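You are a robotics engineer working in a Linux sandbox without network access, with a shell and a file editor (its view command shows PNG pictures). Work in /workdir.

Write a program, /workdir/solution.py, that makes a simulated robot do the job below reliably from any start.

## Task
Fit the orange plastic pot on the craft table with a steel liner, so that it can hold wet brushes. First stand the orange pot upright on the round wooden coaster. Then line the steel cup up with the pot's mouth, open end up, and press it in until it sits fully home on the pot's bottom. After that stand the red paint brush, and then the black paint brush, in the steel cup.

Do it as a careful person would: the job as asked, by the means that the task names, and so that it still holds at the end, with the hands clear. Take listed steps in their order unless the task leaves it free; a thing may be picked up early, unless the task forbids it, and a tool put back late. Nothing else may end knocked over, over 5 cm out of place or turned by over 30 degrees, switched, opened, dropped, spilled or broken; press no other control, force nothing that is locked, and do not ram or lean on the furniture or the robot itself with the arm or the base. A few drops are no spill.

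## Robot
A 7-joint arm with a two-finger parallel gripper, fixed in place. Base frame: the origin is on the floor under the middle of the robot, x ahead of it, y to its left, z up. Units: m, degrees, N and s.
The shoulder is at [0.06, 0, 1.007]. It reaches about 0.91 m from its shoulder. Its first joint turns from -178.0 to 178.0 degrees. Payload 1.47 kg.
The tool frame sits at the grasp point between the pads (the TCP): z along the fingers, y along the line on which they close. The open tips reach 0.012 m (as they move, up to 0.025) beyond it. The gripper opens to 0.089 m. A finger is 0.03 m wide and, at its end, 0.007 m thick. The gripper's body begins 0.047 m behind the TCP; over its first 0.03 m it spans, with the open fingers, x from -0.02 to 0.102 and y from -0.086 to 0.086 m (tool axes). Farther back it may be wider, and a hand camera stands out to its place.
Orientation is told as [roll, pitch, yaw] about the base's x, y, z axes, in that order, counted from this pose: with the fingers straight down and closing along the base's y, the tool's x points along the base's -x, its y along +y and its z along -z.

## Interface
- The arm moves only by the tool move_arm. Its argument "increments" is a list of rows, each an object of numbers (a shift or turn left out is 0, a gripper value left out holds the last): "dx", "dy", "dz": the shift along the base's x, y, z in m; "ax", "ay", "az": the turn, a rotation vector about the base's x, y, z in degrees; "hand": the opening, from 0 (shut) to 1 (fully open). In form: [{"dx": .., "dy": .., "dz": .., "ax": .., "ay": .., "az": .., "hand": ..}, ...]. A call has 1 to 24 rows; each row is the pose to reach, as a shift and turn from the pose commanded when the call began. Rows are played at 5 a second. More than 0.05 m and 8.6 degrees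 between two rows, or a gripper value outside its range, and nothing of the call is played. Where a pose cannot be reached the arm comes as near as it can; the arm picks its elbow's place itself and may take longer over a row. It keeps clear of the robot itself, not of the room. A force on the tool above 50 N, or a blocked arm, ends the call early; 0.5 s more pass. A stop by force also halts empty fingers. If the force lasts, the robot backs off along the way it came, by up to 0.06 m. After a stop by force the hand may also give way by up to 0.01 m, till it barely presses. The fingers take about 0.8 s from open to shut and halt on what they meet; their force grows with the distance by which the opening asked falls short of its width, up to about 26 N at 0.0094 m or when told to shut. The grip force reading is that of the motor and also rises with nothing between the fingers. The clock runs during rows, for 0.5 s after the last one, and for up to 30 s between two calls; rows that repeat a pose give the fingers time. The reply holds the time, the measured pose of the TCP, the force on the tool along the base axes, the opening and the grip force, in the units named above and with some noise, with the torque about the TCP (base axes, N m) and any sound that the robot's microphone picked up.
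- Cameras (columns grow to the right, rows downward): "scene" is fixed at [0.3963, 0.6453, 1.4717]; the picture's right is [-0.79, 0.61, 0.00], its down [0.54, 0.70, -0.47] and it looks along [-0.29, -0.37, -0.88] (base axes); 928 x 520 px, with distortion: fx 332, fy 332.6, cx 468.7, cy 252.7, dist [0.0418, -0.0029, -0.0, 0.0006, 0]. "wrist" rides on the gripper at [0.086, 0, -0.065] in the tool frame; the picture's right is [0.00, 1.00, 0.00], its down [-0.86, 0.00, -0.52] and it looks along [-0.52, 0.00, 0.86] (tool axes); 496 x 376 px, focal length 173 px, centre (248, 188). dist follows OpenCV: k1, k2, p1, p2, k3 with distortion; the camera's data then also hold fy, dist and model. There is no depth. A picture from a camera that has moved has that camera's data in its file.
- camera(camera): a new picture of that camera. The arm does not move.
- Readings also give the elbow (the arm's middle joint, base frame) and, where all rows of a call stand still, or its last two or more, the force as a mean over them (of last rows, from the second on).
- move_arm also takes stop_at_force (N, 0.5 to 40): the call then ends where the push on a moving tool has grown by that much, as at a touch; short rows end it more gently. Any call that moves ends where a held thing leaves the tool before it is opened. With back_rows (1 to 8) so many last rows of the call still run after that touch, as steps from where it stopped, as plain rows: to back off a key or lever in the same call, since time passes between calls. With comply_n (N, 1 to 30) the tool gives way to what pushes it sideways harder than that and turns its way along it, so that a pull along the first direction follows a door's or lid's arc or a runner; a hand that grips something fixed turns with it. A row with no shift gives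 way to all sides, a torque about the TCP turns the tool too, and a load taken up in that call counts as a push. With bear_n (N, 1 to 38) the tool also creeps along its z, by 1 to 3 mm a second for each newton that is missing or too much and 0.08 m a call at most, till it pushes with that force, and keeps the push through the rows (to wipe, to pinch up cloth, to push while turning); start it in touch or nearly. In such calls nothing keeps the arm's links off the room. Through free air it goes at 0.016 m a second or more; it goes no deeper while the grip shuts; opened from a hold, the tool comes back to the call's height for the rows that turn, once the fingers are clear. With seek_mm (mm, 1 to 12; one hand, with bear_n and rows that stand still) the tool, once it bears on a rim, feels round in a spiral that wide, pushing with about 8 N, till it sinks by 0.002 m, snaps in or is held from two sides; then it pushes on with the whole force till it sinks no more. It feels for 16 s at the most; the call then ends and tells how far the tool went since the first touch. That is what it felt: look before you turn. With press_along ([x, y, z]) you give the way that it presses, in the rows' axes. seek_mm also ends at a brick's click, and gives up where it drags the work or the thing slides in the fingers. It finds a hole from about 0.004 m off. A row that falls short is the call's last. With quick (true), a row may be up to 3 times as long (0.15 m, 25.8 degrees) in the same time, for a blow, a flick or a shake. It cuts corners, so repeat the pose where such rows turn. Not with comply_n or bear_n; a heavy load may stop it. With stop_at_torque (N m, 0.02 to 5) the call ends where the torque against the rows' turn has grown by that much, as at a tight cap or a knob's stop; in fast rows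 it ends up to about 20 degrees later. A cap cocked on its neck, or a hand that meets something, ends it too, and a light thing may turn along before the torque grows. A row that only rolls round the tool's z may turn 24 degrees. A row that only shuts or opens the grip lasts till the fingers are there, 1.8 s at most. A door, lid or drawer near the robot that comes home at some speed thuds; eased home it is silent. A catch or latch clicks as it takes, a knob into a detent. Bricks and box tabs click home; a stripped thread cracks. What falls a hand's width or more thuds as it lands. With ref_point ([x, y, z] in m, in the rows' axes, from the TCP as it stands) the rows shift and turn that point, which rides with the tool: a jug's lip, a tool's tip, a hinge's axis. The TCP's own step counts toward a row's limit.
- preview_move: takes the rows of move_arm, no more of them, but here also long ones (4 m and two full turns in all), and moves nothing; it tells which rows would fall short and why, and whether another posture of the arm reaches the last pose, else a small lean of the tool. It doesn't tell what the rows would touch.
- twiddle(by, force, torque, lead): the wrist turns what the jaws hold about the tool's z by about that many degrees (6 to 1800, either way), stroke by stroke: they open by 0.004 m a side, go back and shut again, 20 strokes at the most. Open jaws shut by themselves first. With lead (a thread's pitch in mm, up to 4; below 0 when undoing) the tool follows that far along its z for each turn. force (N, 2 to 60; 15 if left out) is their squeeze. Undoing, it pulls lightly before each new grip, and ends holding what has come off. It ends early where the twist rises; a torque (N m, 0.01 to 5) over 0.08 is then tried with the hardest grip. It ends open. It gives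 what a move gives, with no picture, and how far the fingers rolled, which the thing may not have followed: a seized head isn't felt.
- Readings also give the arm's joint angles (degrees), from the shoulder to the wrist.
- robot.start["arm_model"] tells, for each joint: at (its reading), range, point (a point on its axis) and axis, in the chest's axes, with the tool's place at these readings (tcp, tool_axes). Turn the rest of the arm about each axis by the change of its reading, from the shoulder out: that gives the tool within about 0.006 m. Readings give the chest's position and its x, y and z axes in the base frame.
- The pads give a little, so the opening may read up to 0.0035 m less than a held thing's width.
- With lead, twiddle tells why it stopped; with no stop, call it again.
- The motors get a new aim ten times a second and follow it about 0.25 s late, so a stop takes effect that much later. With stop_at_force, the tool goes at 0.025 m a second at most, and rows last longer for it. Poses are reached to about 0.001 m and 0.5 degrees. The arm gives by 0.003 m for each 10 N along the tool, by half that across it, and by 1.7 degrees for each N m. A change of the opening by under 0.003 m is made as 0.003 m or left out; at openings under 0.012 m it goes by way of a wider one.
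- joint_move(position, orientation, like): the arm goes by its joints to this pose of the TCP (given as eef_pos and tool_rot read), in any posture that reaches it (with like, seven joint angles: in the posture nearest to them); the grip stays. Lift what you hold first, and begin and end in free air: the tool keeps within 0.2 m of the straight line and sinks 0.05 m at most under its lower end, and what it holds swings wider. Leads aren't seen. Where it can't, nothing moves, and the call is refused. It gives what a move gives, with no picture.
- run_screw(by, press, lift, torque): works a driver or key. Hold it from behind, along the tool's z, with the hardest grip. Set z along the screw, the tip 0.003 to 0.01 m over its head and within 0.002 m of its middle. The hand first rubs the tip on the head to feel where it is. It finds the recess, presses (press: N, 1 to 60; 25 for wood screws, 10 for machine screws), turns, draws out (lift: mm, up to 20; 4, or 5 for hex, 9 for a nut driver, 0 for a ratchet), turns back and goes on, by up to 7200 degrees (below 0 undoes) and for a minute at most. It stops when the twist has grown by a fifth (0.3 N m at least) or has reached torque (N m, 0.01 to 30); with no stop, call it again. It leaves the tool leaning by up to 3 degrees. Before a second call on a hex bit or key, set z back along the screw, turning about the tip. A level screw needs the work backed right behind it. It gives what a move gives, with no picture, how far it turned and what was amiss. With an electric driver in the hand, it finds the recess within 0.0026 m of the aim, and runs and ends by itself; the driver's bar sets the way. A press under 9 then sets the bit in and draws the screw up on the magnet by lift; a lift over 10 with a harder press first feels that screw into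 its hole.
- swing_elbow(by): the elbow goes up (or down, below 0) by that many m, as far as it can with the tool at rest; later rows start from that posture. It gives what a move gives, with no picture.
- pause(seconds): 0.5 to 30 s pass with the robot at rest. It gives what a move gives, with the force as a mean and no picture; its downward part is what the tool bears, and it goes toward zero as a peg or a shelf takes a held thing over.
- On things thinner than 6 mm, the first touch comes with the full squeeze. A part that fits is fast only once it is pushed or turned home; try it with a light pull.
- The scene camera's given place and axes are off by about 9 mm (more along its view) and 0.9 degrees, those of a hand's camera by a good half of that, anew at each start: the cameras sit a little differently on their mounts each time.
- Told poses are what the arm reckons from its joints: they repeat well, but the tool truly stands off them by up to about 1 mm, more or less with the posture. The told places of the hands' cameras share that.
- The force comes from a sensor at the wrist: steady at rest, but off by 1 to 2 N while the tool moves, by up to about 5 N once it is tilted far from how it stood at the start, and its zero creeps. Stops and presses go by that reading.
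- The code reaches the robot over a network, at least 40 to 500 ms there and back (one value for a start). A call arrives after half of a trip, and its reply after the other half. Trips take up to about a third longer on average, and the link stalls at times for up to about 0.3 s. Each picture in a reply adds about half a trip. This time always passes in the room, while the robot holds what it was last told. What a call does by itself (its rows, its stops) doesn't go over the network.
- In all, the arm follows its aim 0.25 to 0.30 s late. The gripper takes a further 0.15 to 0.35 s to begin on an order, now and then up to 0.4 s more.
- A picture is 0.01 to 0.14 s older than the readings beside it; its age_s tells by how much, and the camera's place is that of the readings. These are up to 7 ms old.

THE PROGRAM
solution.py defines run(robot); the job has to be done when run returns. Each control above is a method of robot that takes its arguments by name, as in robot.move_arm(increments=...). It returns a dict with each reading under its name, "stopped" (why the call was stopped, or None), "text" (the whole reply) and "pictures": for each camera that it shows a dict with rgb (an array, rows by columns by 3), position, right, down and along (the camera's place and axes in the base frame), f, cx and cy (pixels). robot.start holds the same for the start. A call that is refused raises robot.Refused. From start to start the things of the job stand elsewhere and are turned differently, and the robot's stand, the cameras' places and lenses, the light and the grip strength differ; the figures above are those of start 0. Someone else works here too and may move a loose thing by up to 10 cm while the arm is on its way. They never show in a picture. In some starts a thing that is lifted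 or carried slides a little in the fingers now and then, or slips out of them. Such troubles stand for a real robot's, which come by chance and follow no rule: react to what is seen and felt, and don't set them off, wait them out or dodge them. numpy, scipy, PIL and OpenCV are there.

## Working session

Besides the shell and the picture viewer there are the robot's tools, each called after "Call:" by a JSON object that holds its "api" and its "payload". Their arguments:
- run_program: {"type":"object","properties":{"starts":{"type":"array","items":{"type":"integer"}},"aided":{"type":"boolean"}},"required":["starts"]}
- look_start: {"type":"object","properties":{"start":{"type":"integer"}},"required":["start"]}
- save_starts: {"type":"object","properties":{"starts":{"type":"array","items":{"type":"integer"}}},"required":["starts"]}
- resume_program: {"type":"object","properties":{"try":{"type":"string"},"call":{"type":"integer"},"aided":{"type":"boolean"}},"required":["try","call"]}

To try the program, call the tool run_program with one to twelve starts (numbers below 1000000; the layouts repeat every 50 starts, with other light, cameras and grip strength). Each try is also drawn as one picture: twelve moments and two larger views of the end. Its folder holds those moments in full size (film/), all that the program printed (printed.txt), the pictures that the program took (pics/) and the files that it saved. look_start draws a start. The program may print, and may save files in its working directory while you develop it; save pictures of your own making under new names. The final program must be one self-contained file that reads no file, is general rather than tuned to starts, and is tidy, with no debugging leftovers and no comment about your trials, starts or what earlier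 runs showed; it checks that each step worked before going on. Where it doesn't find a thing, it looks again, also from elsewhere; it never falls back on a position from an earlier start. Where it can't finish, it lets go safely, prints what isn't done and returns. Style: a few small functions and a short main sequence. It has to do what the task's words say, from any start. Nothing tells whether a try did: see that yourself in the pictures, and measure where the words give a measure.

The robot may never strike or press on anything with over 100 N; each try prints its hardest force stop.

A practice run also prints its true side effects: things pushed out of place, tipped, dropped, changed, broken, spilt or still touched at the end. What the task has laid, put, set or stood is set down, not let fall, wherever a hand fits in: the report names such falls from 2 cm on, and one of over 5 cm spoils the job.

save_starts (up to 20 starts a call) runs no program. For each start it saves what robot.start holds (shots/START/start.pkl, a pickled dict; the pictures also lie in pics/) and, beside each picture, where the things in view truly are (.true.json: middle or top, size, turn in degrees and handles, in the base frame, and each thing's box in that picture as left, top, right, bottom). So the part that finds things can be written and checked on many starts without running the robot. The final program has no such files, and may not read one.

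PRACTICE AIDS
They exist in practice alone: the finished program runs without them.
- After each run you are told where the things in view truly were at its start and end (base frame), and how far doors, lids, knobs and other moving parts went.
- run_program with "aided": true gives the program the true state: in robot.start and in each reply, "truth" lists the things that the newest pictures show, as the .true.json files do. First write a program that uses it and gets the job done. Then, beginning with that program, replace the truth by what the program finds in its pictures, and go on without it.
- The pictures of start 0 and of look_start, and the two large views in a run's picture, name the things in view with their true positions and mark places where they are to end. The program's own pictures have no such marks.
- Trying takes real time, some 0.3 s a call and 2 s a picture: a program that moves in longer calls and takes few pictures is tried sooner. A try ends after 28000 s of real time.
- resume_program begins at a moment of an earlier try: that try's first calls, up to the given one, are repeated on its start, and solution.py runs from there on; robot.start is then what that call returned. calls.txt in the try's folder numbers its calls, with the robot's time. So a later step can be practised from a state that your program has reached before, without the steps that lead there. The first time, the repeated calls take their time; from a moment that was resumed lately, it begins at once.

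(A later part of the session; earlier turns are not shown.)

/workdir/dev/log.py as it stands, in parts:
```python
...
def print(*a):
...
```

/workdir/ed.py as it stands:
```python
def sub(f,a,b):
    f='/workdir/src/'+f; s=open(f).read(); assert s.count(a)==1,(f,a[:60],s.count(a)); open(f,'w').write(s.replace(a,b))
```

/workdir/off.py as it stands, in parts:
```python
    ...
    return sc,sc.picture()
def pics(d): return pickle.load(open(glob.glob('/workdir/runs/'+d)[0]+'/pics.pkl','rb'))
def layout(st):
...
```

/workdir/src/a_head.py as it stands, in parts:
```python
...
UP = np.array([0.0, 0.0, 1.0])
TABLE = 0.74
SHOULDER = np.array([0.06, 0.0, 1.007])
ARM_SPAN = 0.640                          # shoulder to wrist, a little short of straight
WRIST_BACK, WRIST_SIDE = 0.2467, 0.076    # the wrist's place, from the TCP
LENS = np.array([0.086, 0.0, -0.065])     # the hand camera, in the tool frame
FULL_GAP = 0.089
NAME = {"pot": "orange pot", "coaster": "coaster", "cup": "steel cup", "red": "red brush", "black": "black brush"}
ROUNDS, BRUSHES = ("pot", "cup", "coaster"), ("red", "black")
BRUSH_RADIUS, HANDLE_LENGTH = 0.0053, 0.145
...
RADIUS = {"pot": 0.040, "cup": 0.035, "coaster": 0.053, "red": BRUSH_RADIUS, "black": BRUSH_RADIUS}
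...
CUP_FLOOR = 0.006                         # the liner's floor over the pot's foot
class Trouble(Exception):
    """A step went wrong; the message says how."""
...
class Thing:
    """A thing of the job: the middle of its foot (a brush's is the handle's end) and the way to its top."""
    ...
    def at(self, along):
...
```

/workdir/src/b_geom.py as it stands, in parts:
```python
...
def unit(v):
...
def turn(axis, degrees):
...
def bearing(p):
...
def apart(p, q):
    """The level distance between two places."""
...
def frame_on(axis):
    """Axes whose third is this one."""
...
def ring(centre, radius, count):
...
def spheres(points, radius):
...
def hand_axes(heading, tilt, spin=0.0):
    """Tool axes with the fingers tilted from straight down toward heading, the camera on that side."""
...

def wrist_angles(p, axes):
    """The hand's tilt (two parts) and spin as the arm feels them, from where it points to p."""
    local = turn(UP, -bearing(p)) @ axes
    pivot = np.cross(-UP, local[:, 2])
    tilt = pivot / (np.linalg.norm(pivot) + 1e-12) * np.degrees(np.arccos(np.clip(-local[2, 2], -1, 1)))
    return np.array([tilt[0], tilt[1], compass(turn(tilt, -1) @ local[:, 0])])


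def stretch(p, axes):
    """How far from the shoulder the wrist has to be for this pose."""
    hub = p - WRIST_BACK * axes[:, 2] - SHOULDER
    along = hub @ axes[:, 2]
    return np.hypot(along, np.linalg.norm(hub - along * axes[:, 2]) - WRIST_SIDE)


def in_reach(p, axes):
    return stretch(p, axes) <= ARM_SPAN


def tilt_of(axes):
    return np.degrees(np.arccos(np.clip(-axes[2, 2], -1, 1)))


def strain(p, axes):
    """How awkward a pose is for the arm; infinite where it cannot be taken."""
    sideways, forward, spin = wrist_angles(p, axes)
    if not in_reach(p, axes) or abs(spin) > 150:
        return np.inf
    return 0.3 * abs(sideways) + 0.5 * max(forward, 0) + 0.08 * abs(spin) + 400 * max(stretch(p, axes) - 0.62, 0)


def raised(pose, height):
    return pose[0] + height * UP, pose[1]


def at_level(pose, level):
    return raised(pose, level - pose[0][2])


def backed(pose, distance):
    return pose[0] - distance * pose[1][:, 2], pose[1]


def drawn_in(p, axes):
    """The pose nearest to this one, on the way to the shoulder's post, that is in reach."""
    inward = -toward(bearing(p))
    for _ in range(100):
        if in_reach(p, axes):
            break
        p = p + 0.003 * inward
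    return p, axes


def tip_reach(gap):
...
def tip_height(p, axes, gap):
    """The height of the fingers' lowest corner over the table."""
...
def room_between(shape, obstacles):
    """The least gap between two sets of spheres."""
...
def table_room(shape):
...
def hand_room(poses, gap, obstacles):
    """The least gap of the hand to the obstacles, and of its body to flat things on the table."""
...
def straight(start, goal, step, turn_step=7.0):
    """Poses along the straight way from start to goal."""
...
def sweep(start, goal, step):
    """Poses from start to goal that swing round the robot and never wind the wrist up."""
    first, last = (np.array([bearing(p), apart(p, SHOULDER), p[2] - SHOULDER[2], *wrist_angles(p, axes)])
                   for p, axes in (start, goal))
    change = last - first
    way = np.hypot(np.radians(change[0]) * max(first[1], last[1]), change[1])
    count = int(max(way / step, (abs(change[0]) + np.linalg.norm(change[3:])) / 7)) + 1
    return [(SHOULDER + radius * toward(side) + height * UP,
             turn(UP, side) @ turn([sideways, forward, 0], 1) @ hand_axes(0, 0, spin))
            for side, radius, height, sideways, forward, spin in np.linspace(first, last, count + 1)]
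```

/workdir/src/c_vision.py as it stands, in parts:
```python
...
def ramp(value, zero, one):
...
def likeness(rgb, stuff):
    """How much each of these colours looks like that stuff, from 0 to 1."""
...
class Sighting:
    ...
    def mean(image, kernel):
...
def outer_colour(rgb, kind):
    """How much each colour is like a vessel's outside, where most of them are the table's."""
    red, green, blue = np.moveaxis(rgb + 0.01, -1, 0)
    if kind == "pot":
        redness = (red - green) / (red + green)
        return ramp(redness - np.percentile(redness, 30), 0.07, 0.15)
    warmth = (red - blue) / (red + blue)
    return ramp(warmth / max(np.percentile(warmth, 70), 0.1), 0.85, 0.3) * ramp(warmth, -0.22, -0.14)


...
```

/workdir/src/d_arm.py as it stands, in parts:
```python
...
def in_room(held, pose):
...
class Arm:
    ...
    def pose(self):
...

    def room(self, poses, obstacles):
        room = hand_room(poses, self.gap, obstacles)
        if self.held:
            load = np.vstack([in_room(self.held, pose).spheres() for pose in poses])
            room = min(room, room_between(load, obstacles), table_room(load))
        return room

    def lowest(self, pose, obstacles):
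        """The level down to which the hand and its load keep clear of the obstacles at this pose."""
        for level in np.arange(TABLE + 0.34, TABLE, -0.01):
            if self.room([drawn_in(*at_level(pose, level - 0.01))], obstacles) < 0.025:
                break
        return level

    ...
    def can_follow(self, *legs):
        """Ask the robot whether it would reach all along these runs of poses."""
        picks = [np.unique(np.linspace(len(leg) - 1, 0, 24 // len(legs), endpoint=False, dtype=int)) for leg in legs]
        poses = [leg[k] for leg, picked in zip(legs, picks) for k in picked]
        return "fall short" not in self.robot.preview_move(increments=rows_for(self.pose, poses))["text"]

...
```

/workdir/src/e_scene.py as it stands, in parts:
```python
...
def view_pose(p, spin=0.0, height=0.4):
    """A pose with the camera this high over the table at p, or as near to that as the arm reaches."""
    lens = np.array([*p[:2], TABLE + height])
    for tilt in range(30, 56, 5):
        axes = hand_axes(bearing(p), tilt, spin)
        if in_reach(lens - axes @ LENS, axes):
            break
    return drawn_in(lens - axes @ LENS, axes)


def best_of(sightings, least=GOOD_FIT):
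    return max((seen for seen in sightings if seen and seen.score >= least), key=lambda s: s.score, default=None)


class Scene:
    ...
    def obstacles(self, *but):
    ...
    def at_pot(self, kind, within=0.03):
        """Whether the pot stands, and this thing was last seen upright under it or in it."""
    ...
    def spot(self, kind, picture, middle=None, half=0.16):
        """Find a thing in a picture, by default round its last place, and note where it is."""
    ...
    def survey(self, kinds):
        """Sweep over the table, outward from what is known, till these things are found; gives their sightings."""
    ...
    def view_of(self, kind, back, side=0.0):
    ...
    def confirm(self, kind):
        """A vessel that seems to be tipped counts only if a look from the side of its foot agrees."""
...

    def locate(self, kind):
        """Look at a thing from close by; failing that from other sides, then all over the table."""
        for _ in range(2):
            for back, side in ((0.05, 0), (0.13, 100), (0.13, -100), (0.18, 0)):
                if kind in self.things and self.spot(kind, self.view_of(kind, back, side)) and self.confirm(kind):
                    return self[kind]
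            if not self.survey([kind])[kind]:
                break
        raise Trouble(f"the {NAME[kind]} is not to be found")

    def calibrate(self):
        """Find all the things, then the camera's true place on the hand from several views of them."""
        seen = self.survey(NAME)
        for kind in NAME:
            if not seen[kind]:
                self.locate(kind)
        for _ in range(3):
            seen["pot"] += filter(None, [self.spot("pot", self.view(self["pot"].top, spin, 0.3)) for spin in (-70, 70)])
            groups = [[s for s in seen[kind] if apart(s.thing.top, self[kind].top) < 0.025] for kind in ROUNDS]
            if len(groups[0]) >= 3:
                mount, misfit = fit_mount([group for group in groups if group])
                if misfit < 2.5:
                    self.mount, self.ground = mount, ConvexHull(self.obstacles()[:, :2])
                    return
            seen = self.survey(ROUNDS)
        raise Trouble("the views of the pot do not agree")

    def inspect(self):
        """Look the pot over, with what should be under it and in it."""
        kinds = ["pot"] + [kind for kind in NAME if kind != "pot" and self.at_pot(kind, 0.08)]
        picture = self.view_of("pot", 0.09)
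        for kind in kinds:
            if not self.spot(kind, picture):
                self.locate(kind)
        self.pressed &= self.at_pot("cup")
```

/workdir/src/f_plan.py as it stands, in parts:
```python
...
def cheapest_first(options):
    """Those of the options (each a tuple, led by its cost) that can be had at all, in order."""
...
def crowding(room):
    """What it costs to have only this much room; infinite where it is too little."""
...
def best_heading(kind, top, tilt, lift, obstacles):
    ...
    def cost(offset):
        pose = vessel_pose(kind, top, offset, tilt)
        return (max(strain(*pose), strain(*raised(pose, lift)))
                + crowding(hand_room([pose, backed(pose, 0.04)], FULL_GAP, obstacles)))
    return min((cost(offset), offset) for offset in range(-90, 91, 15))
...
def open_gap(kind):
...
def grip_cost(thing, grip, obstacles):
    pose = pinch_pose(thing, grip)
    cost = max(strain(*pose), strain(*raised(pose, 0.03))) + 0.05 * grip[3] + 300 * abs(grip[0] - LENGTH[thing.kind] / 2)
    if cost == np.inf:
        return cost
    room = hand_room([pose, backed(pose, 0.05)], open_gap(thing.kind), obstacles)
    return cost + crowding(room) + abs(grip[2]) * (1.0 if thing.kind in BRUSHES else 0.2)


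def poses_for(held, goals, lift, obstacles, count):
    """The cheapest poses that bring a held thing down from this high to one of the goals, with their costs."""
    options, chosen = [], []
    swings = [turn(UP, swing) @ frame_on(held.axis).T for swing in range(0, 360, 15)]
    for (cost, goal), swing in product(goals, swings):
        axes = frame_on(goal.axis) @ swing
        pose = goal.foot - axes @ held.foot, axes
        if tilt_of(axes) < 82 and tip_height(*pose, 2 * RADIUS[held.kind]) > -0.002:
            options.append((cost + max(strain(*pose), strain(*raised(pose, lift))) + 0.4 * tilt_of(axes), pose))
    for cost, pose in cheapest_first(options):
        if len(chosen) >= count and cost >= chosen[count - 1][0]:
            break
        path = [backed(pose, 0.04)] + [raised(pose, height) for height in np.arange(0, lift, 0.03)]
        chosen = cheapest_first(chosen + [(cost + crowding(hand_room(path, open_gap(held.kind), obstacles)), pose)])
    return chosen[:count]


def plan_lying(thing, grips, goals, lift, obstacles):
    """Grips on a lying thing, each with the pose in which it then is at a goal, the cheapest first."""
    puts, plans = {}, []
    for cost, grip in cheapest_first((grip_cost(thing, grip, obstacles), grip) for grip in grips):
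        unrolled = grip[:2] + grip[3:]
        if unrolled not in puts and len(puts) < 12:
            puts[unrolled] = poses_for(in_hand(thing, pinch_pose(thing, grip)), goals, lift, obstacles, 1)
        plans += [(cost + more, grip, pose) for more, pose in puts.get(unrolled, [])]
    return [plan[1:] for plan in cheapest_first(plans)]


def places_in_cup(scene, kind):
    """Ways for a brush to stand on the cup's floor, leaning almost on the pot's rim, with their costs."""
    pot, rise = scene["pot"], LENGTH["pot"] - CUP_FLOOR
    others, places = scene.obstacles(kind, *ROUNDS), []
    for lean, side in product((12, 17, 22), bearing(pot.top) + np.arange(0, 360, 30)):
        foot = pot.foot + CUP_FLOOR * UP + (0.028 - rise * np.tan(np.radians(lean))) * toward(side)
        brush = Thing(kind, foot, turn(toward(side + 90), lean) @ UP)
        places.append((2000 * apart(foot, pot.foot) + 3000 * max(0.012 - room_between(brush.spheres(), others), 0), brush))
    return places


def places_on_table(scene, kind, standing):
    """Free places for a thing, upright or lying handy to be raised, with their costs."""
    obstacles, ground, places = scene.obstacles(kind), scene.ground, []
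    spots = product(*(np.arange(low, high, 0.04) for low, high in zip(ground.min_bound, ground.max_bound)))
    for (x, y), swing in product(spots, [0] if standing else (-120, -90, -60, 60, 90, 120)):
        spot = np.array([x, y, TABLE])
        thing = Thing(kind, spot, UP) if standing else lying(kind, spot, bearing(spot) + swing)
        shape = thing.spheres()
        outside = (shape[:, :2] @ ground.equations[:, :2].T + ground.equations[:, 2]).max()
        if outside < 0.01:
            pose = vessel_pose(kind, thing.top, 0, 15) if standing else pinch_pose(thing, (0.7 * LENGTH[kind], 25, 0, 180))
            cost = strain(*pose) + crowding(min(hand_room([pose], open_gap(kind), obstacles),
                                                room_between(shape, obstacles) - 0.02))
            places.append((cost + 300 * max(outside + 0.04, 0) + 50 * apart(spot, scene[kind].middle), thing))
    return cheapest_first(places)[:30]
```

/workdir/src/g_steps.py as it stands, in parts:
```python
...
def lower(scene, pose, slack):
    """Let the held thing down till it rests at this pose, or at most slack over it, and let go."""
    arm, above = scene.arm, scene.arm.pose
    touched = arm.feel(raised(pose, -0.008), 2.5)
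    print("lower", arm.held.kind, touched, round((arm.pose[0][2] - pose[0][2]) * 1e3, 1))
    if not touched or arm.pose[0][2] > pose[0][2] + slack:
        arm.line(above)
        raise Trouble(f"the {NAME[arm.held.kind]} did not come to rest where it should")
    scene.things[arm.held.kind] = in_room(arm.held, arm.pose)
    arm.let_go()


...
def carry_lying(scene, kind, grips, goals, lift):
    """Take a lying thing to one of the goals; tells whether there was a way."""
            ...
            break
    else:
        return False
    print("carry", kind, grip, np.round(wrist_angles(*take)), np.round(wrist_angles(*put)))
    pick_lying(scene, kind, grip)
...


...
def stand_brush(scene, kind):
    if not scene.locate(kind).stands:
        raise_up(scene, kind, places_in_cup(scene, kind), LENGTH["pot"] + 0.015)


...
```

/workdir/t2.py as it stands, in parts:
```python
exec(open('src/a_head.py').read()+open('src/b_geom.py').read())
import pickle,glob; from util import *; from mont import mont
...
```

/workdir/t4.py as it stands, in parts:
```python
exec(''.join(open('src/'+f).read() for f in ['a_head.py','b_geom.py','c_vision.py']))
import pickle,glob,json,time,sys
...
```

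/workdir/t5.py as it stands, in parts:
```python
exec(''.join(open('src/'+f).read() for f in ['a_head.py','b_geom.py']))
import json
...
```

View /workdir/m1.png

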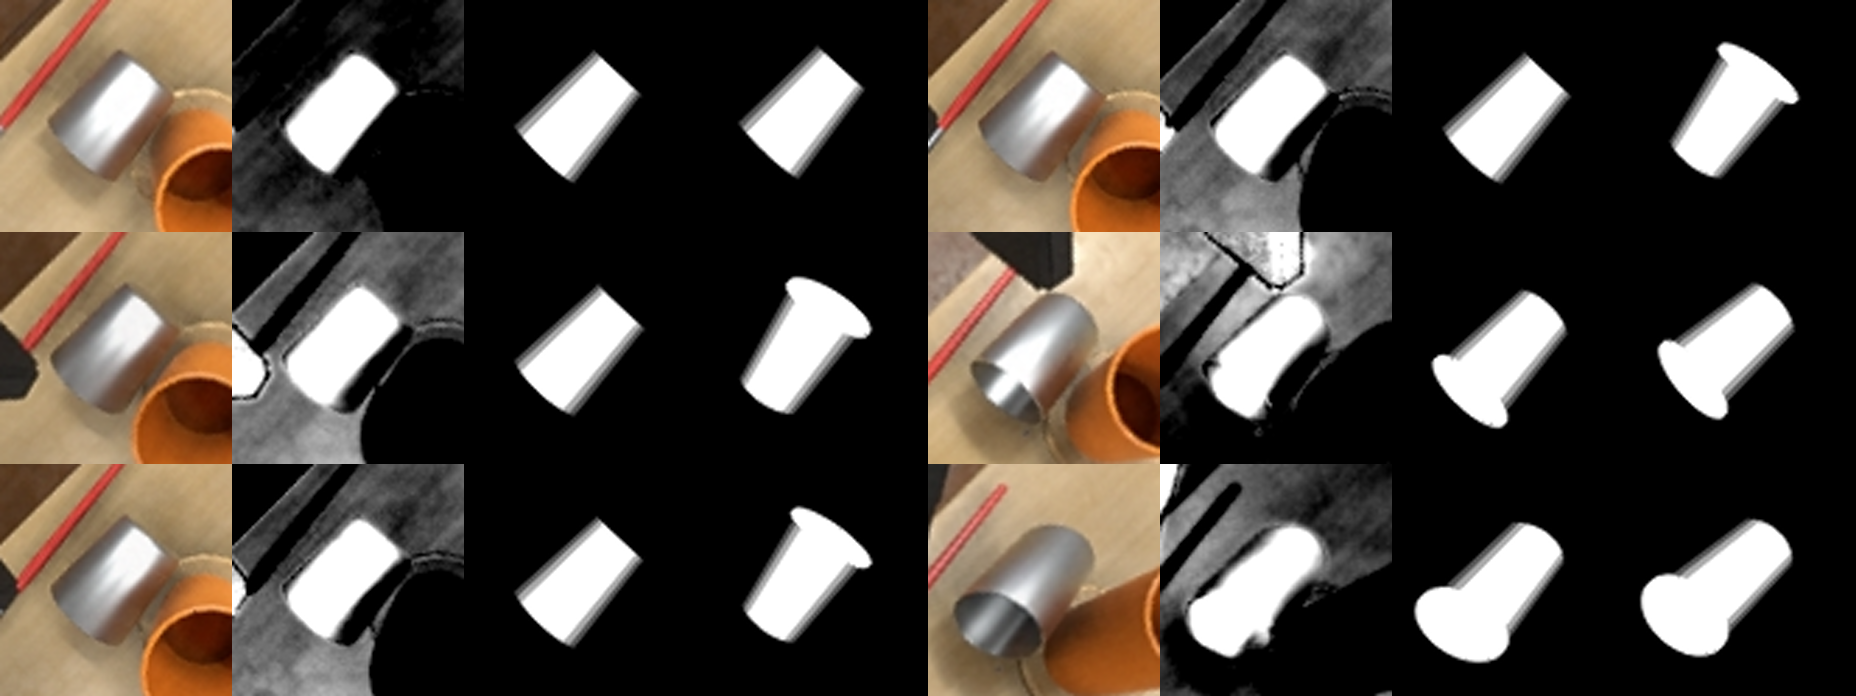

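```bash
cd /workdir && cat t10.py; python3 t10.py 2>&1 | tail -60 > /tmp/before.txt; python3 - <<'E'
from ed import sub
sub('c_vision.py','''    """How much each colour is like a vessel's outside, where most of them are the table's."""
    red, green, blue = np.moveaxis(rgb + 0.01, -1, 0)
    if kind == "pot":
        redness = (red - green) / (red + green)
        return ramp(redness - np.percentile(redness, 30), 0.07, 0.15)
    warmth = (red - blue) / (red + blue)
    return ramp(warmth / max(np.percentile(warmth, 70), 0.1), 0.85, 0.3) * ramp(warmth, -0.22, -0.14)
''','''    """How much each colour is like a vessel's outside, told against the wood of the table."""
    red, green, blue = np.moveaxis(rgb + 0.01, -1, 0)
    wood = likeness(rgb, "coaster")
    wood = wood >= 0.8 * wood.max()
    if kind == "pot":
        redness = (red - green) / (red + green)
        return ramp(redness - np.median(redness[wood]), 0.07, 0.15)
    warmth = (red - blue) / (red + blue)
    return ramp(warmth / max(np.median(warmth[wood]), 0.1), 0.85, 0.3) * ramp(warmth, -0.22, -0.14)
''')
E
python3 t12.py; cat /tmp/before.txt | cut -c1-110 > /tmp/b; python3 t10.py 2>&1 | tail -60 | cut -c1-110 > /tmp/a; paste /tmp/b /tmp/a
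```

```text
from off import *
L=[('014_start3',range(12,20),'cup'),('015_start6',range(13,20),'cup')]+[('016_start%d'%s,range(-7,0),'pot' if s==10 else 'cup') for s in (0,1,2,4,10,13,16,19)]
_min=minimize; R=[]
def minimize(*a,**k):
    r=_min(*a,**k); R.append(r); return r
_ft=fit_tipped
def fit_tipped(*a):
    R.clear(); s=_ft(*a) or Sighting(lying('cup',np.zeros(3),0),0,None); b=min(R,key=lambda r:r.fun); s.flip=1-min([r.fun for r in R if np.cos(np.radians(15*(r.x[2]-b.x[2])))<.5]+[1]); s.raw=1-b.fun; return s
import off; off.minimize=minimize; off.fit_tipped=fit_tipped
for d,ix,k in L:
    P=pics(d); print(d)
    for i in ix:
        sc,pic=scene_at(P[i]); t=[t for t in P[i]['truth'] if t['name']==dict(cup='steel cup',pot='pencil cup')[k]]
        if not t or t[0]['tilt']<45: continue
        c=np.array(t[0]['centre']); t0=time.time()
        F=list(find_tipped(pic,k,pic.place,.3))
        T=[s for s in F if apart(s.thing.middle,c)<.03]; N=[s for s in F if apart(s.thing.middle,c)>=.03]; n=max(N,key=lambda s:s.score,default=None)
        print('  ',i,'off %2.0f h %.2f'%(np.degrees(np.arctan2(apart(c,pic.place),pic.place[2]-c[2])),pic.place[2]-TABLE),['%.2f %.2f(flip %.2f) err %.1f h%.0f ax%.0f'%(s.score,s.raw,s.flip,1e3*apart(s.thing.middle,c),compass(s.thing.axis),np.degrees(np.arcsin(s.thing.axis@unit(pic.place-c)))) for s in T],n and 'false %.2f %s'%(n.score,np.round(n.thing.middle[:2],2)),'%.1fs'%(time.time()-t0))
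15 [ 0.   -0.09  0.35] 0.96 [-0.67  0.73  0.09] [0.484, 0.393, 0.772]
16 [ 0.05 -0.06  0.28] 0.94 [-0.67  0.74  0.09] [0.484, 0.393, 0.772]
17 [ 0.09 -0.08  0.35] 0.94 [-0.67  0.74  0.09] [0.484, 0.393, 0.772]
19 [-0.09  0.11  0.35] 0.81 [-0.67  0.73  0.09] [0.484, 0.393, 0.772]
20 [ 0.05 -0.06  0.28] 0.94 [-0.67  0.73  0.09] [0.484, 0.393, 0.772]
24 [-0.23  0.13  0.35] 0.82 [-0.69  0.72  0.09] [0.484, 0.393, 0.772]
   16 off 17 h 0.39 ['0.96 0.96(flip 0.82) err 2.5 h174 ax-9'] false 0.21 [0.36 0.23] 1.0s	   16 off 17 h 0.39 ['0.97 0.97(flip 0.82) err 2.2 h175 ax-9'] false 0.23 [0.36 0.23] 1.1s
   17 off 21 h 0.39 ['0.87 0.87(flip 0.77) err 1.1 h175 ax-6'] false 0.19 [0.45 0.07] 1.2s	   17 off 21 h 0.39 ['0.92 0.92(flip 0.80) err 1.1 h175 ax-6'] false -0.00 [0.35 0.24] 1.0s
   18 off 31 h 0.39 ['0.86 0.86(flip 0.80) err 1.6 h172 ax35'] false -0.00 [0.14 0.37] 1.1s	   18 off 31 h 0.39 ['0.85 0.85(flip 0.81) err 1.4 h173 ax35'] false -0.00 [0.14 0.37] 1.1s
   19 off 27 h 0.39 ['0.92 0.92(flip 0.89) err 1.6 h172 ax23'] false 0.63 [0.26 0.14] 1.3s	   19 off 27 h 0.39 ['0.91 0.91(flip 0.89) err 1.2 h171 ax23'] false 0.58 [0.26 0.14] 1.2s
016_start0	016_start0
   -6 off  8 h 0.40 ['0.93 0.93(flip 0.86) err 2.7 h-171 ax-3'] false 0.01 [0.16 0.46] 1.1s	   -6 off  8 h 0.40 ['0.93 0.93(flip 0.86) err 2.8 h-171 ax-3'] false 0.01 [0.16 0.46] 1.1s
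   -5 off 20 h 0.40 ['0.90 0.90(flip 0.79) err 3.3 h-171 ax-13'] false 0.07 [0.26 0.36] 1.1s	   -5 off 20 h 0.40 ['0.90 0.90(flip 0.79) err 3.1 h-171 ax-13'] false 0.00 [0.38 0.82] 1.1s
   -4 off  6 h 0.40 ['0.89 0.90(flip 0.89) err 1.5 h-168 ax11'] false 0.00 [0.35 0.81] 0.9s	   -4 off  6 h 0.40 ['0.88 0.89(flip 0.88) err 1.5 h-168 ax11'] false 0.00 [0.28 0.9 ] 0.9s
   -3 off 20 h 0.28 ['0.97 0.97(flip 0.87) err 2.8 h-171 ax-12'] false 0.00 [0.29 0.89] 0.8s	   -3 off 20 h 0.28 ['0.97 0.97(flip 0.87) err 2.8 h-171 ax-12'] false 0.00 [0.29 0.89] 0.8s
   -2 off 29 h 0.25 ['0.73 0.76(flip 0.73) err 24.9 h-24 ax32'] false 0.00 [0.39 0.8 ] 0.7s	   -2 off 29 h 0.25 ['0.73 0.76(flip 0.73) err 25.9 h-24 ax32'] false 0.00 [0.56 0.67] 0.6s
   -1 off 27 h 0.30 ['0.81 0.81(flip 0.73) err 1.4 h-171 ax-19'] false 0.09 [0.54 0.67] 0.8s	   -1 off 27 h 0.30 ['0.82 0.82(flip 0.73) err 1.7 h-172 ax-19'] false 0.04 [0.54 0.67] 0.9s
016_start1	016_start1
   -6 off 12 h 0.41 ['0.95 0.95(flip 0.83) err 0.9 h-62 ax-4'] false -0.00 [0.33 0.25] 0.9s	   -6 off 12 h 0.41 ['0.94 0.94(flip 0.81) err 0.8 h-62 ax-4'] false -0.00 [0.33 0.25] 0.9s
   -5 off 11 h 0.41 ['0.92 0.92(flip 0.90) err 1.0 h-61 ax9'] false 0.40 [0.59 0.1 ] 0.8s	   -5 off 11 h 0.41 ['0.91 0.91(flip 0.90) err 0.9 h-61 ax9'] false -0.00 [0.37 0.16] 0.7s
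   -4 off 24 h 0.41 ['0.95 0.95(flip 0.75) err 0.9 h-65 ax-14'] false 0.00 [0.58 0.66] 0.9s	   -4 off 24 h 0.41 ['0.95 0.95(flip 0.74) err 1.2 h-65 ax-14'] false 0.00 [0.57 0.66] 0.7s
   -3 off 15 h 0.29 ['0.87 0.87(flip 0.77) err 1.6 h-64 ax-9'] false 0.00 [0.59 0.64] 0.4s	   -3 off 15 h 0.29 ['0.90 0.90(flip 0.78) err 1.7 h-64 ax-9'] false 0.00 [0.59 0.64] 0.4s
   -2 off  8 h 0.26 ['0.93 0.93(flip 0.87) err 0.4 h-63 ax6'] false 0.04 [0.59 0.17] 0.5s	   -2 off  8 h 0.26 ['0.93 0.93(flip 0.87) err 0.0 h-63 ax6'] false 0.00 [0.43 0.2 ] 0.4s
   -1 off 11 h 0.31 ['0.84 0.84(flip 0.75) err 2.2 h-64 ax-3'] false 0.58 [0.45 0.23] 0.6s	   -1 off 11 h 0.31 ['0.88 0.88(flip 0.79) err 2.1 h-64 ax-3'] false 0.57 [0.45 0.23] 0.7s
016_start2	016_start2
   -6 off 26 h 0.40 ['0.75 0.75(flip 0.65) err 1.9 h33 ax-14'] false 0.00 [0.55 0.68] 1.0s	   -6 off 26 h 0.40 ['0.78 0.78(flip 0.66) err 1.7 h32 ax-13'] false 0.00 [0.55 0.68] 1.3s
   -5 off 33 h 0.40 ['0.92 0.92(flip 0.87) err 4.6 h23 ax-5'] false 0.00 [0.53 0.7 ] 0.9s	   -5 off 33 h 0.40 ['0.91 0.91(flip 0.85) err 3.0 h23 ax-5'] false 0.00 [0.53 0.7 ] 0.9s
   -4 off 30 h 0.40 ['0.89 0.89(flip 0.77) err 0.7 h28 ax-23'] false 0.02 [0.34 0.86] 1.1s	   -4 off 30 h 0.40 ['0.91 0.91(flip 0.77) err 0.7 h29 ax-23'] false -0.00 [0.13 0.38] 1.1s
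   -3 off 28 h 0.28 ['0.67 0.67(flip 0.58) err 1.2 h32 ax-13'] false 0.52 [0.26 0.86] 1.0s	   -3 off 28 h 0.28 ['0.69 0.69(flip 0.58) err 1.3 h31 ax-13'] false 0.52 [0.26 0.86] 1.0s
   -2 off 41 h 0.25 [] false 0.51 [0.31 0.37] 0.4s	   -2 off 41 h 0.25 [] false 0.47 [0.31 0.37] 0.4s
   -1 off 23 h 0.30 ['0.61 0.61(flip 0.54) err 1.4 h38 ax-5'] false 0.00 [0.52 0.7 ] 0.9s	   -1 off 23 h 0.30 ['0.67 0.67(flip 0.56) err 1.7 h38 ax-5'] false 0.00 [0.52 0.7 ] 0.9s
016_start4	016_start4
   -6 off 18 h 0.41 ['0.98 0.98(flip 0.85) err 2.1 h67 ax-12'] false 0.11 [0.45 0.21] 0.8s	   -6 off 18 h 0.41 ['0.98 0.98(flip 0.84) err 2.0 h68 ax-12'] false 0.11 [0.45 0.21] 0.8s
   -5 off 25 h 0.41 ['0.96 0.96(flip 0.79) err 1.5 h67 ax-19'] false 0.10 [0.49 0.15] 0.8s	   -5 off 25 h 0.41 ['0.97 0.97(flip 0.79) err 1.4 h68 ax-19'] false 0.05 [0.49 0.16] 0.8s
   -4 off 25 h 0.40 ['0.94 0.94(flip 0.80) err 2.2 h69 ax-10'] false 0.09 [0.38 0.26] 1.0s	   -4 off 25 h 0.40 ['0.97 0.97(flip 0.81) err 2.2 h69 ax-10'] false 0.11 [0.39 0.26] 1.2s
   -3 off 15 h 0.29 ['0.98 0.98(flip 0.87) err 2.0 h68 ax-10'] false 0.23 [0.34 0.3 ] 0.8s	   -3 off 15 h 0.29 ['0.98 0.98(flip 0.87) err 2.0 h68 ax-10'] false 0.23 [0.34 0.3 ] 0.8s
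   -2 off 30 h 0.26 ['0.80 0.80(flip 0.77) err 3.1 h66 ax-24'] false 0.18 [0.37 0.24] 0.4s	   -2 off 30 h 0.26 ['0.81 0.81(flip 0.77) err 3.2 h66 ax-24'] false 0.20 [0.37 0.24] 0.4s
   -1 off 13 h 0.30 ['0.98 0.98(flip 0.89) err 1.1 h69 ax-6'] false 0.46 [0.37 0.25] 1.1s	   -1 off 13 h 0.30 ['0.98 0.98(flip 0.89) err 1.1 h69 ax-6'] false 0.47 [0.37 0.25] 1.0s
016_start10	016_start10
   -6 off 20 h 0.40 ['0.98 0.98(flip 0.97) err 1.2 h47 ax-18'] false 0.06 [0.15 0.47] 0.3s	   -6 off 20 h 0.40 ['0.98 0.98(flip 0.97) err 1.2 h47 ax-18'] false 0.30 [0.55 0.07] 0.4s
   -5 off 25 h 0.40 ['0.98 0.98(flip 0.97) err 0.5 h46 ax-16'] false 0.00 [0.21 0.41] 0.3s	   -5 off 25 h 0.40 ['0.98 0.98(flip 0.96) err 0.5 h46 ax-16'] false 0.68 [0.55 0.05] 0.3s
   -4 off 29 h 0.40 ['0.92 0.92(flip 0.92) err 0.6 h47 ax-25'] false 0.04 [0.1  0.51] 0.2s	   -4 off 29 h 0.40 ['0.92 0.92(flip 0.92) err 0.6 h47 ax-25'] false 0.13 [0.09 0.51] 0.3s
   -3 off 19 h 0.28 ['0.98 0.98(flip 0.97) err 0.6 h47 ax-17'] false 0.39 [0.16 0.45] 0.2s	   -3 off 19 h 0.28 ['0.98 0.98(flip 0.96) err 0.6 h47 ax-17'] false 0.47 [0.17 0.46] 0.2s
   -2 off 30 h 0.25 ['0.93 0.93(flip 0.92) err 3.1 h-134 ax24'] false 0.65 [0.21 0.41] 0.2s	   -2 off 30 h 0.25 ['0.93 0.93(flip 0.92) err 3.0 h-134 ax24'] false 0.64 [0.21 0.41] 0.2s
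   -1 off  9 h 0.30 ['0.98 0.98(flip 0.96) err 0.6 h48 ax-6'] false 0.03 [0.17 0.44] 0.3s	   -1 off  9 h 0.30 ['0.98 0.98(flip 0.96) err 0.7 h48 ax-6'] false 0.40 [0.04 0.57] 0.3s
016_start13	016_start13
   -6 off 24 h 0.40 ['0.97 0.97(flip 0.83) err 2.8 h-28 ax-10'] false 0.15 [0.61 0.11] 0.8s	   -6 off 24 h 0.40 ['0.98 0.98(flip 0.83) err 2.7 h-28 ax-10'] false 0.35 [0.61 0.1 ] 0.9s
   -5 off 29 h 0.40 ['0.98 0.98(flip 0.87) err 1.6 h-26 ax-1'] false 0.03 [0.59 0.06] 0.5s	   -5 off 29 h 0.40 ['0.98 0.98(flip 0.86) err 1.7 h-26 ax-1'] false 0.00 [0.58 0.07] 0.6s
   -4 off 30 h 0.40 ['0.89 0.89(flip 0.79) err 3.6 h-27 ax-22'] false 0.49 [0.57 0.13] 0.9s	   -4 off 30 h 0.40 ['0.89 0.89(flip 0.79) err 3.5 h-26 ax-22'] false -0.00 [0.33 0.21] 0.7s
   -3 off 24 h 0.28 ['0.98 0.98(flip 0.84) err 2.3 h-26 ax-11'] false 0.07 [0.46 0.22] 0.8s	   -3 off 24 h 0.28 ['0.98 0.98(flip 0.84) err 2.4 h-26 ax-11'] false 0.04 [0.46 0.22] 0.6s
   -2 off 36 h 0.25 ['0.81 0.81(flip 0.80) err 5.3 h-29 ax-2'] false 0.78 [0.48 0.16] 0.5s	   -2 off 36 h 0.25 ['0.81 0.81(flip 0.80) err 4.6 h-30 ax-2'] false 0.77 [0.48 0.16] 0.6s
   -1 off 14 h 0.30 ['0.98 0.98(flip 0.90) err 1.5 h-28 ax-1'] false 0.00 [0.6  0.63] 0.6s	   -1 off 14 h 0.30 ['0.97 0.97(flip 0.90) err 1.4 h-28 ax-1'] false 0.00 [0.6  0.63] 0.6s
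016_start16	016_start16
   -6 off  7 h 0.41 ['0.91 0.91(flip 0.79) err 1.7 h-46 ax-2'] false 0.00 [0.5  0.66] 1.3s	   -6 off  7 h 0.41 ['0.91 0.91(flip 0.79) err 1.7 h-46 ax-2'] false 0.00 [0.5  0.66] 1.3s
   -5 off  8 h 0.41 ['0.82 0.82(flip 0.80) err 2.8 h-47 ax12'] false 0.00 [0.15 0.19] 1.0s	   -5 off  8 h 0.41 ['0.82 0.82(flip 0.80) err 2.8 h-46 ax12'] false -0.00 [0.52 0.64] 1.0s
   -4 off 19 h 0.40 ['0.87 0.87(flip 0.70) err 0.8 h-51 ax-11'] false 0.29 [0.26 0.78] 1.0s	   -4 off 19 h 0.40 ['0.87 0.87(flip 0.70) err 1.0 h-51 ax-11'] false 0.28 [0.26 0.78] 1.1s
   -3 off 19 h 0.29 ['0.71 0.71(flip 0.65) err 2.8 h-50 ax-11'] false 0.35 [0.24 0.82] 1.0s	   -3 off 19 h 0.29 ['0.72 0.72(flip 0.65) err 2.8 h-50 ax-11'] false 0.29 [0.24 0.82] 1.1s
   -2 off 12 h 0.25 ['0.77 0.77(flip 0.75) err 2.2 h-46 ax8'] false 0.02 [0.5  0.64] 0.6s	   -2 off 12 h 0.25 ['0.77 0.77(flip 0.75) err 2.2 h-45 ax8'] false 0.01 [0.5  0.64] 0.6s
   -1 off 23 h 0.31 ['0.81 0.81(flip 0.74) err 4.0 h-47 ax-7'] false 0.24 [0.46 0.66] 0.8s	   -1 off 23 h 0.31 ['0.83 0.83(flip 0.76) err 3.9 h-47 ax-7'] false 0.25 [0.46 0.66] 0.8s
016_start19	016_start19
   -6 off 14 h 0.40 ['0.98 0.98(flip 0.85) err 3.8 h-23 ax-6'] false 0.00 [0.57 0.57] 1.0s	   -6 off 14 h 0.40 ['0.98 0.98(flip 0.85) err 3.8 h-23 ax-6'] false 0.00 [0.56 0.57] 1.0s
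   -5 off 15 h 0.40 ['0.96 0.96(flip 0.90) err 2.2 h-20 ax6'] false 0.21 [0.42 0.15] 1.0s	   -5 off 15 h 0.40 ['0.95 0.95(flip 0.89) err 2.3 h-21 ax6'] false 0.00 [0.14 0.1 ] 0.8s
   -4 off 26 h 0.40 ['0.96 0.96(flip 0.76) err 3.0 h-22 ax-19'] false 0.05 [0.38 0.74] 0.8s	   -4 off 26 h 0.40 ['0.96 0.96(flip 0.75) err 3.1 h-22 ax-19'] false 0.01 [0.38 0.74] 0.8s
   -3 off 14 h 0.28 ['0.97 0.97(flip 0.83) err 3.0 h-23 ax-9'] false 0.11 [0.26 0.3 ] 0.6s	   -3 off 14 h 0.28 ['0.96 0.96(flip 0.83) err 3.0 h-23 ax-9'] false 0.11 [0.26 0.3 ] 0.6s
   -2 off 15 h 0.25 ['0.94 0.94(flip 0.87) err 1.1 h-24 ax4'] false 0.01 [0.29 0.24] 0.6s	   -2 off 15 h 0.25 ['0.94 0.94(flip 0.87) err 1.3 h-24 ax4'] false 0.01 [0.29 0.24] 0.5s
   -1 off  8 h 0.30 ['0.96 0.96(flip 0.89) err 3.2 h-21 ax1'] false 0.64 [0.34 0.24] 0.8s	   -1 off  8 h 0.30 ['0.95 0.95(flip 0.88) err 3.2 h-22 ax1'] false 0.67 [0.34 0.24] 0.7s
```

```bash
cd /workdir && cp -r src src_v2 && python3 - <<'E'
from ed import sub
sub('a_head.py','''ARM_SPAN = 0.640 ''','''UPPER_ARM, FOREARM = 0.2977, 0.3514
FOREARM_SKEW = 12.75                      # how far the forearm's own axis points under its line
ARM_SPAN = 0.640 ''')
sub('b_geom.py','''def wrist_angles(p, axes):
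    """The hand's tilt (two parts) and spin as the arm feels them, from where it points to p."""''','''def hand_angles(p, axes):
    """The hand's tilt (sideways and toward the robot) and spin, counted from the arm's line to p."""''')
sub('b_geom.py','''*wrist_angles(p, axes)])''','''*hand_angles(p, axes)])''')
s=open('src/b_geom.py').read()
a=s.index('def stretch('); b=s.index('def raised(')
s=s[:a]+'''def in_reach(p, axes):
    hub = p - WRIST_BACK * axes[:, 2] - SHOULDER
    along = hub @ axes[:, 2]
    return np.hypot(along, np.linalg.norm(hub - along * axes[:, 2]) - WRIST_SIDE) <= ARM_SPAN


def tilt_of(axes):
    return np.degrees(np.arccos(np.clip(-axes[..., 2, 2], -1, 1)))


def angle_about(axis, first, second):
    return np.degrees(np.arctan2((np.cross(first, second) * axis).sum(-1), (first * second).sum(-1)))


def posture(p, axes):
    """For one pose or many, with the elbow up: the wrist's distance from the shoulder and its three angles."""
    x, z = axes[..., 0], axes[..., 2]
    wrist = hub = p - WRIST_BACK * z - SHOULDER
    for _ in range(4):
        span, side = np.linalg.norm(wrist, axis=-1, keepdims=True), unit(np.cross(UP, wrist))
        droop = np.arccos(np.clip((span ** 2 + FOREARM ** 2 - UPPER_ARM ** 2) / (2 * span * FOREARM), -1, 1))
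        droop = droop + np.radians(FOREARM_SKEW)
        forearm = unit(np.cos(droop) * wrist + np.sin(droop) * np.cross(side, wrist))
        pivot = unit(np.cross(forearm, z))
        wrist = hub - WRIST_SIDE * np.cross(z, pivot)
    return (np.linalg.norm(wrist, axis=-1), angle_about(forearm, side, pivot), angle_about(pivot, forearm, z),
            angle_about(z, np.cross(z, pivot), x))


def strain(p, axes, lift=0.0):
    """How awkward a pose and the one that much higher are; infinite near a limit or with the wrist straight."""
    span, roll, bend, spin = np.abs(posture(np.stack([p, p + lift * UP]), axes))
    cost = (400 * np.maximum(span - 0.62, 0) + 0.1 * roll + 0.6 * np.maximum(roll - 95, 0) + np.maximum(35 - bend, 0)
            + 0.5 * np.maximum(bend - 85, 0) + 0.08 * spin + 0.3 * np.maximum(spin - 120, 0))
    return np.where((span <= ARM_SPAN) & (roll < 140) & (bend > 14) & (spin < 155), cost, np.inf).max(0)


'''+s[b:]
open('src/b_geom.py','w').write(s)

sub('f_plan.py','''        return (max(strain(*pose), strain(*raised(pose, lift)))
                + crowding(hand_room([pose, backed(pose, 0.04)], FULL_GAP, obstacles)))''','''        return strain(*pose, lift) + crowding(hand_room([pose, backed(pose, 0.04)], FULL_GAP, obstacles))''')
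sub('f_plan.py','''max(strain(*pose), strain(*raised(pose, 0.03))) + 0.05''','''strain(*pose, 0.03) + 0.05''')
s=open('src/f_plan.py').read()
a=s.index('    options, chosen = [], []'); b=s.index('def plan_lying')
s=s[:a]+'''    swings = [turn(UP, swing) @ frame_on(held.axis).T for swing in range(0, 360, 15)]
    axes = np.reshape([frame_on(goal.axis) @ swings for _, goal in goals], (-1, 3, 3))
    places = np.repeat([goal.foot for _, goal in goals], len(swings), axis=0) - axes @ held.foot
    costs = np.repeat([cost for cost, _ in goals], len(swings)) + strain(places, axes, lift) + 0.2 * tilt_of(axes)
    chosen = []
    for cost, *pose in cheapest_first(zip(costs, places, axes)):
        if len(chosen) >= count and cost >= chosen[count - 1][0]:
            break
        if tilt_of(pose[1]) < 82 and tip_height(*pose, 2 * RADIUS[held.kind]) > -0.002:
            path = [backed(pose, 0.04)] + [raised(pose, height) for height in np.arange(0, lift, 0.03)]
            chosen = cheapest_first(chosen + [(cost + crowding(hand_room(path, open_gap(held.kind), obstacles)), pose)])
    return chosen[:count]


'''+s[b:]
a=s.index('def places_in_cup'); b=s.index('def places_on_table')
s=s[:a]+'''def places_in_cup(scene, kind):
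    """Ways for a brush to stand on the cup's floor, leaning almost on the pot's rim, with their costs.

    A little chance goes into the costs, so that a second attempt does not repeat the first."""
    pot, others, places = scene["pot"], scene.obstacles(kind, *ROUNDS), []
    floor = pot.foot + CUP_FLOOR * UP
    for foot, rest in product([floor, *ring(floor, 0.007, 6), *ring(floor, 0.015, 12)], ring(pot.top, 0.028, 12)):
        brush = Thing(kind, foot, unit(rest - foot))
        way_down = np.vstack([brush.spheres() + [0, 0, height, 0] for height in np.arange(0, 0.15, 0.015)])
        cost = 1000 * apart(foot, floor) + 4000 * max(0.008 - room_between(way_down, others), 0)
        places.append((cost + np.random.uniform(0, 6), brush))
    return cheapest_first(places)[:80]


'''+s[b:]
open('src/f_plan.py','w').write(s)

s=open('src/d_arm.py').read()
a=s.index('    def room(self'); b=s.index('    def lowest(')
s=s[:a]+'''    def room(self, pose, obstacles):
        """The least gap of the hand and its load to the obstacles; a brush may have slid down in the fingers."""
        room = hand_room([pose], self.gap, obstacles)
        if self.held:
            load = in_room(self.held, pose)
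            shape = load.spheres()
            if load.kind in BRUSHES:
                shape = np.vstack([shape, spheres(load.at([-0.01, -0.02, -0.03]), BRUSH_RADIUS)])
            room = min(room, room_between(shape, obstacles), table_room(shape))
        return room

'''+s[b:]
open('src/d_arm.py','w').write(s)
sub('d_arm.py','''self.room([drawn_in(*at_level(pose, level - 0.01))], obstacles)''','''self.room(drawn_in(*at_level(pose, level - 0.01)), obstacles)''')
sub('d_arm.py','''        """Ask the robot whether it would reach all along these runs of poses."""
''','''        """Whether the wrist stays bent all along these runs of poses, and the robot says that it would reach them."""
        _, roll, bend, _ = posture(*map(np.array, zip(*sum(legs, []))))
        if np.abs(roll).max() > 150 or bend.min() < 8:
            return False
''')

s=open('src/e_scene.py').read()
a=s.index('    lens = np.array([*p[:2], TABLE + height])'); b=s.index('def best_of')
s=s[:a]+'''    def pose(tilt):
        axes = hand_axes(bearing(p), tilt, spin)
        return np.array([*p[:2], TABLE + height]) - axes @ LENS, axes

    return drawn_in(*pose(min(range(55, -1, -5), key=lambda tilt: strain(*pose(tilt)) + 3 * abs(tilt - 30))))


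'''+s[b:]
a=s.index('    def locate('); b=s.index('    def calibrate(')
s=s[:a]+'''    def look_round(self, kind):
        """Look at a thing where it was last seen, from one side after another till it shows."""
        return kind in self.things and any(self.spot(kind, self.view_of(kind, back, side)) and self.confirm(kind)
                                           for back, side in ((0.05, 0), (0.15, 60), (0.15, -60), (0.18, 0)))

    def locate(self, kind):
        """See a thing from close by, if need be after a search of the whole table."""
        if not (self.look_round(kind) or self.survey([kind])[kind] and self.look_round(kind)):
            raise Trouble(f"the {NAME[kind]} is not to be found")
        return self[kind]

'''+s[b:]
a=s.index('        kinds = ["pot"] + [kind')
s=s[:a]+'''        kinds = [kind for kind in NAME if kind != "pot" and self.at_pot(kind, 0.08)]
        picture = self.view_of("pot", 0.09)
        if not self.spot("pot", picture):
            self.locate("pot")
        for kind in kinds:
            if not (self.spot(kind, picture) or self.look_round(kind) or self.survey([kind])[kind]):
                print(f"The {NAME[kind]} shows nowhere, so it is taken to be still at the pot.")
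        self.pressed &= self.at_pot("cup")

'''
open('src/e_scene.py','w').write(s)
sub('g_steps.py','''np.round(wrist_angles(*take)), np.round(wrist_angles(*put)))''','''np.round(posture(*take), 2), np.round(posture(*put), 2))''')
sub('g_steps.py','''LENGTH["pot"] + 0.015)''','''LENGTH["pot"] + 0.05)''')
sub('g_steps.py','''round((arm.pose[0][2] - pose[0][2]) * 1e3, 1))
    if not touched''','''round((arm.pose[0][2] - pose[0][2]) * 1e3, 1), np.round(posture(*pose), 2), arm.state["joint angles"])
    if not touched''')
E
cat > t13.py <<'E'
from off import *
import re
rows=[]
for f in glob.glob('runs/02*/pics.pkl'):
    P=pickle.load(open(f,'rb')); L=open(f.replace('pics.pkl','log.txt')).read().split('\n')
    J={int(l.split()[0]):eval(re.search(r' J (\[[^]]*\])',l).group(1)) for l in L if ' J [' in l}
    for p in P:
        j=J.get(p['n']-1)
        if j and abs(j[2])<4: rows.append((j[4:],posture(*p['pose'])[1:]))
A=np.array(rows); d=A[:,0]-A[:,1]; ok=A[:,0,1]>12
print(len(A),ok.sum(),np.abs(d[ok]).mean(0),np.abs(d[ok]).max(0)); print(np.round(A[~ok][:5].reshape(-1,6))); print(np.round(A[np.argsort(-np.abs(A[:,0,0]))[:6]].reshape(-1,6)))
E
python3 t13.py; cat t6.py t9.py
```

```text
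481 471 [0.84755012 0.06143827 0.55164215] [4.78908778 0.82090699 3.59335261]
[[   7.  -35.   -5. -170.   12.  170.]
 [  -2.  -12.    2.  160.   11. -165.]
 [   5.    5.   -9.   18.    6.  -21.]
 [   4.    7.   -8.   13.    7.  -16.]
 [   8.  -36.   -7. -171.   13.  171.]]
[[ 44.  35. 107.  44.  35. 107.]
 [ 31.  34. 107.  28.  33. 109.]
 [ 28.  42.  92.  28.  42.  92.]
 [ 28.  42.  92.  28.  42.  92.]
 [ 28.  44.  91.  27.  44.  91.]
 [ 28.  44.  91.  27.  44.  91.]]
from off import *
from multiprocessing import Pool
def W(p): return np.round(wrist_angles(*p)).astype(int)
def up(sc,k,goals,lift):
    o=''
    for _ in range(3):
        P=plan_lying(sc[k],raising_grips(k),goals(),lift,sc.obstacles(k)); relay=not P
        if relay: P=plan_lying(sc[k],shifting_grips(k),places_on_table(sc,k,False),.03,sc.obstacles(k))
        if not P: return o+' FAIL'
        g,pose=P[0]; tk=pinch_pose(sc[k],g); b=in_room(in_hand(sc[k],tk),pose)
        o+=' %s %s %s %s'%('RELAY' if relay else '|',g,W(tk),W(pose))
        sc.things[k]=b
        if relay: o+=' r%.2f h%.0f'%(apart(b.middle,SHOULDER),(compass(b.axis)-bearing(b.middle)+180)%360-180)
        else: return o+' room %.0f'%(1e3*hand_room([pose],.03,sc.obstacles(k)))
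    return o+' LOOP'
def one(st):
    sc=layout(st); t0=time.time()
    o='%2d pot %s'%(st,plan_vessel(sc['pot'],sc['coaster'].top+.095*UP,.025,sc.obstacles('pot','cup')))
    sc.things['pot']=upright('pot',sc['coaster'].top+.095*UP)
    o+=' cup %s'%(plan_vessel(sc['cup'],sc['pot'].top+.012*UP,.083,sc.obstacles('pot','cup')),)
    sc.things['cup']=upright('cup',sc['pot'].top-CUP_SINK*UP)
    for k in BRUSHES: o+=up(sc,k,lambda:places_in_cup(sc,k),.11)
    return o+' %.1fs'%(time.time()-t0)
if __name__=='__main__':
    for o in Pool(8).map(one,range(30)): print(o)
from t6 import *
def two(a):
    st,k=a; rng=np.random.default_rng(st); sc=layout(st); t0=time.time()
    if k!='pot': sc.things['pot']=upright('pot',sc['coaster'].top+.095*UP)
    if k in BRUSHES: sc.things['cup']=upright('cup',sc['pot'].top-CUP_SINK*UP)
    while 1:
        u=rng.random(); m=sc[k].middle*u+(1-u)*sc['coaster'].middle+rng.normal(0,.03,3); t=lying(k,m,rng.random()*360)
        if room_between(t.spheres(),sc.obstacles(k))>0.003: break
    sc.things[k]=t
    o='%2d %s r%.2f h%4.0f room %.0f'%(st,k,apart(t.middle,SHOULDER),(compass(t.axis)-bearing(t.middle)+180)%360-180,1e3*room_between(t.spheres(),sc.obstacles(k)))
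    o+=up(sc,k,(lambda:places_in_cup(sc,k)) if k in BRUSHES else (lambda:places_on_table(sc,k,True)),.11 if k in BRUSHES else .03)
    return o+' %.1fs'%(time.time()-t0)
if __name__=='__main__':
    for o in Pool(2).map(two,[(s,k) for k in sys.argv[1:] for s in range(30)]): print(o)
```

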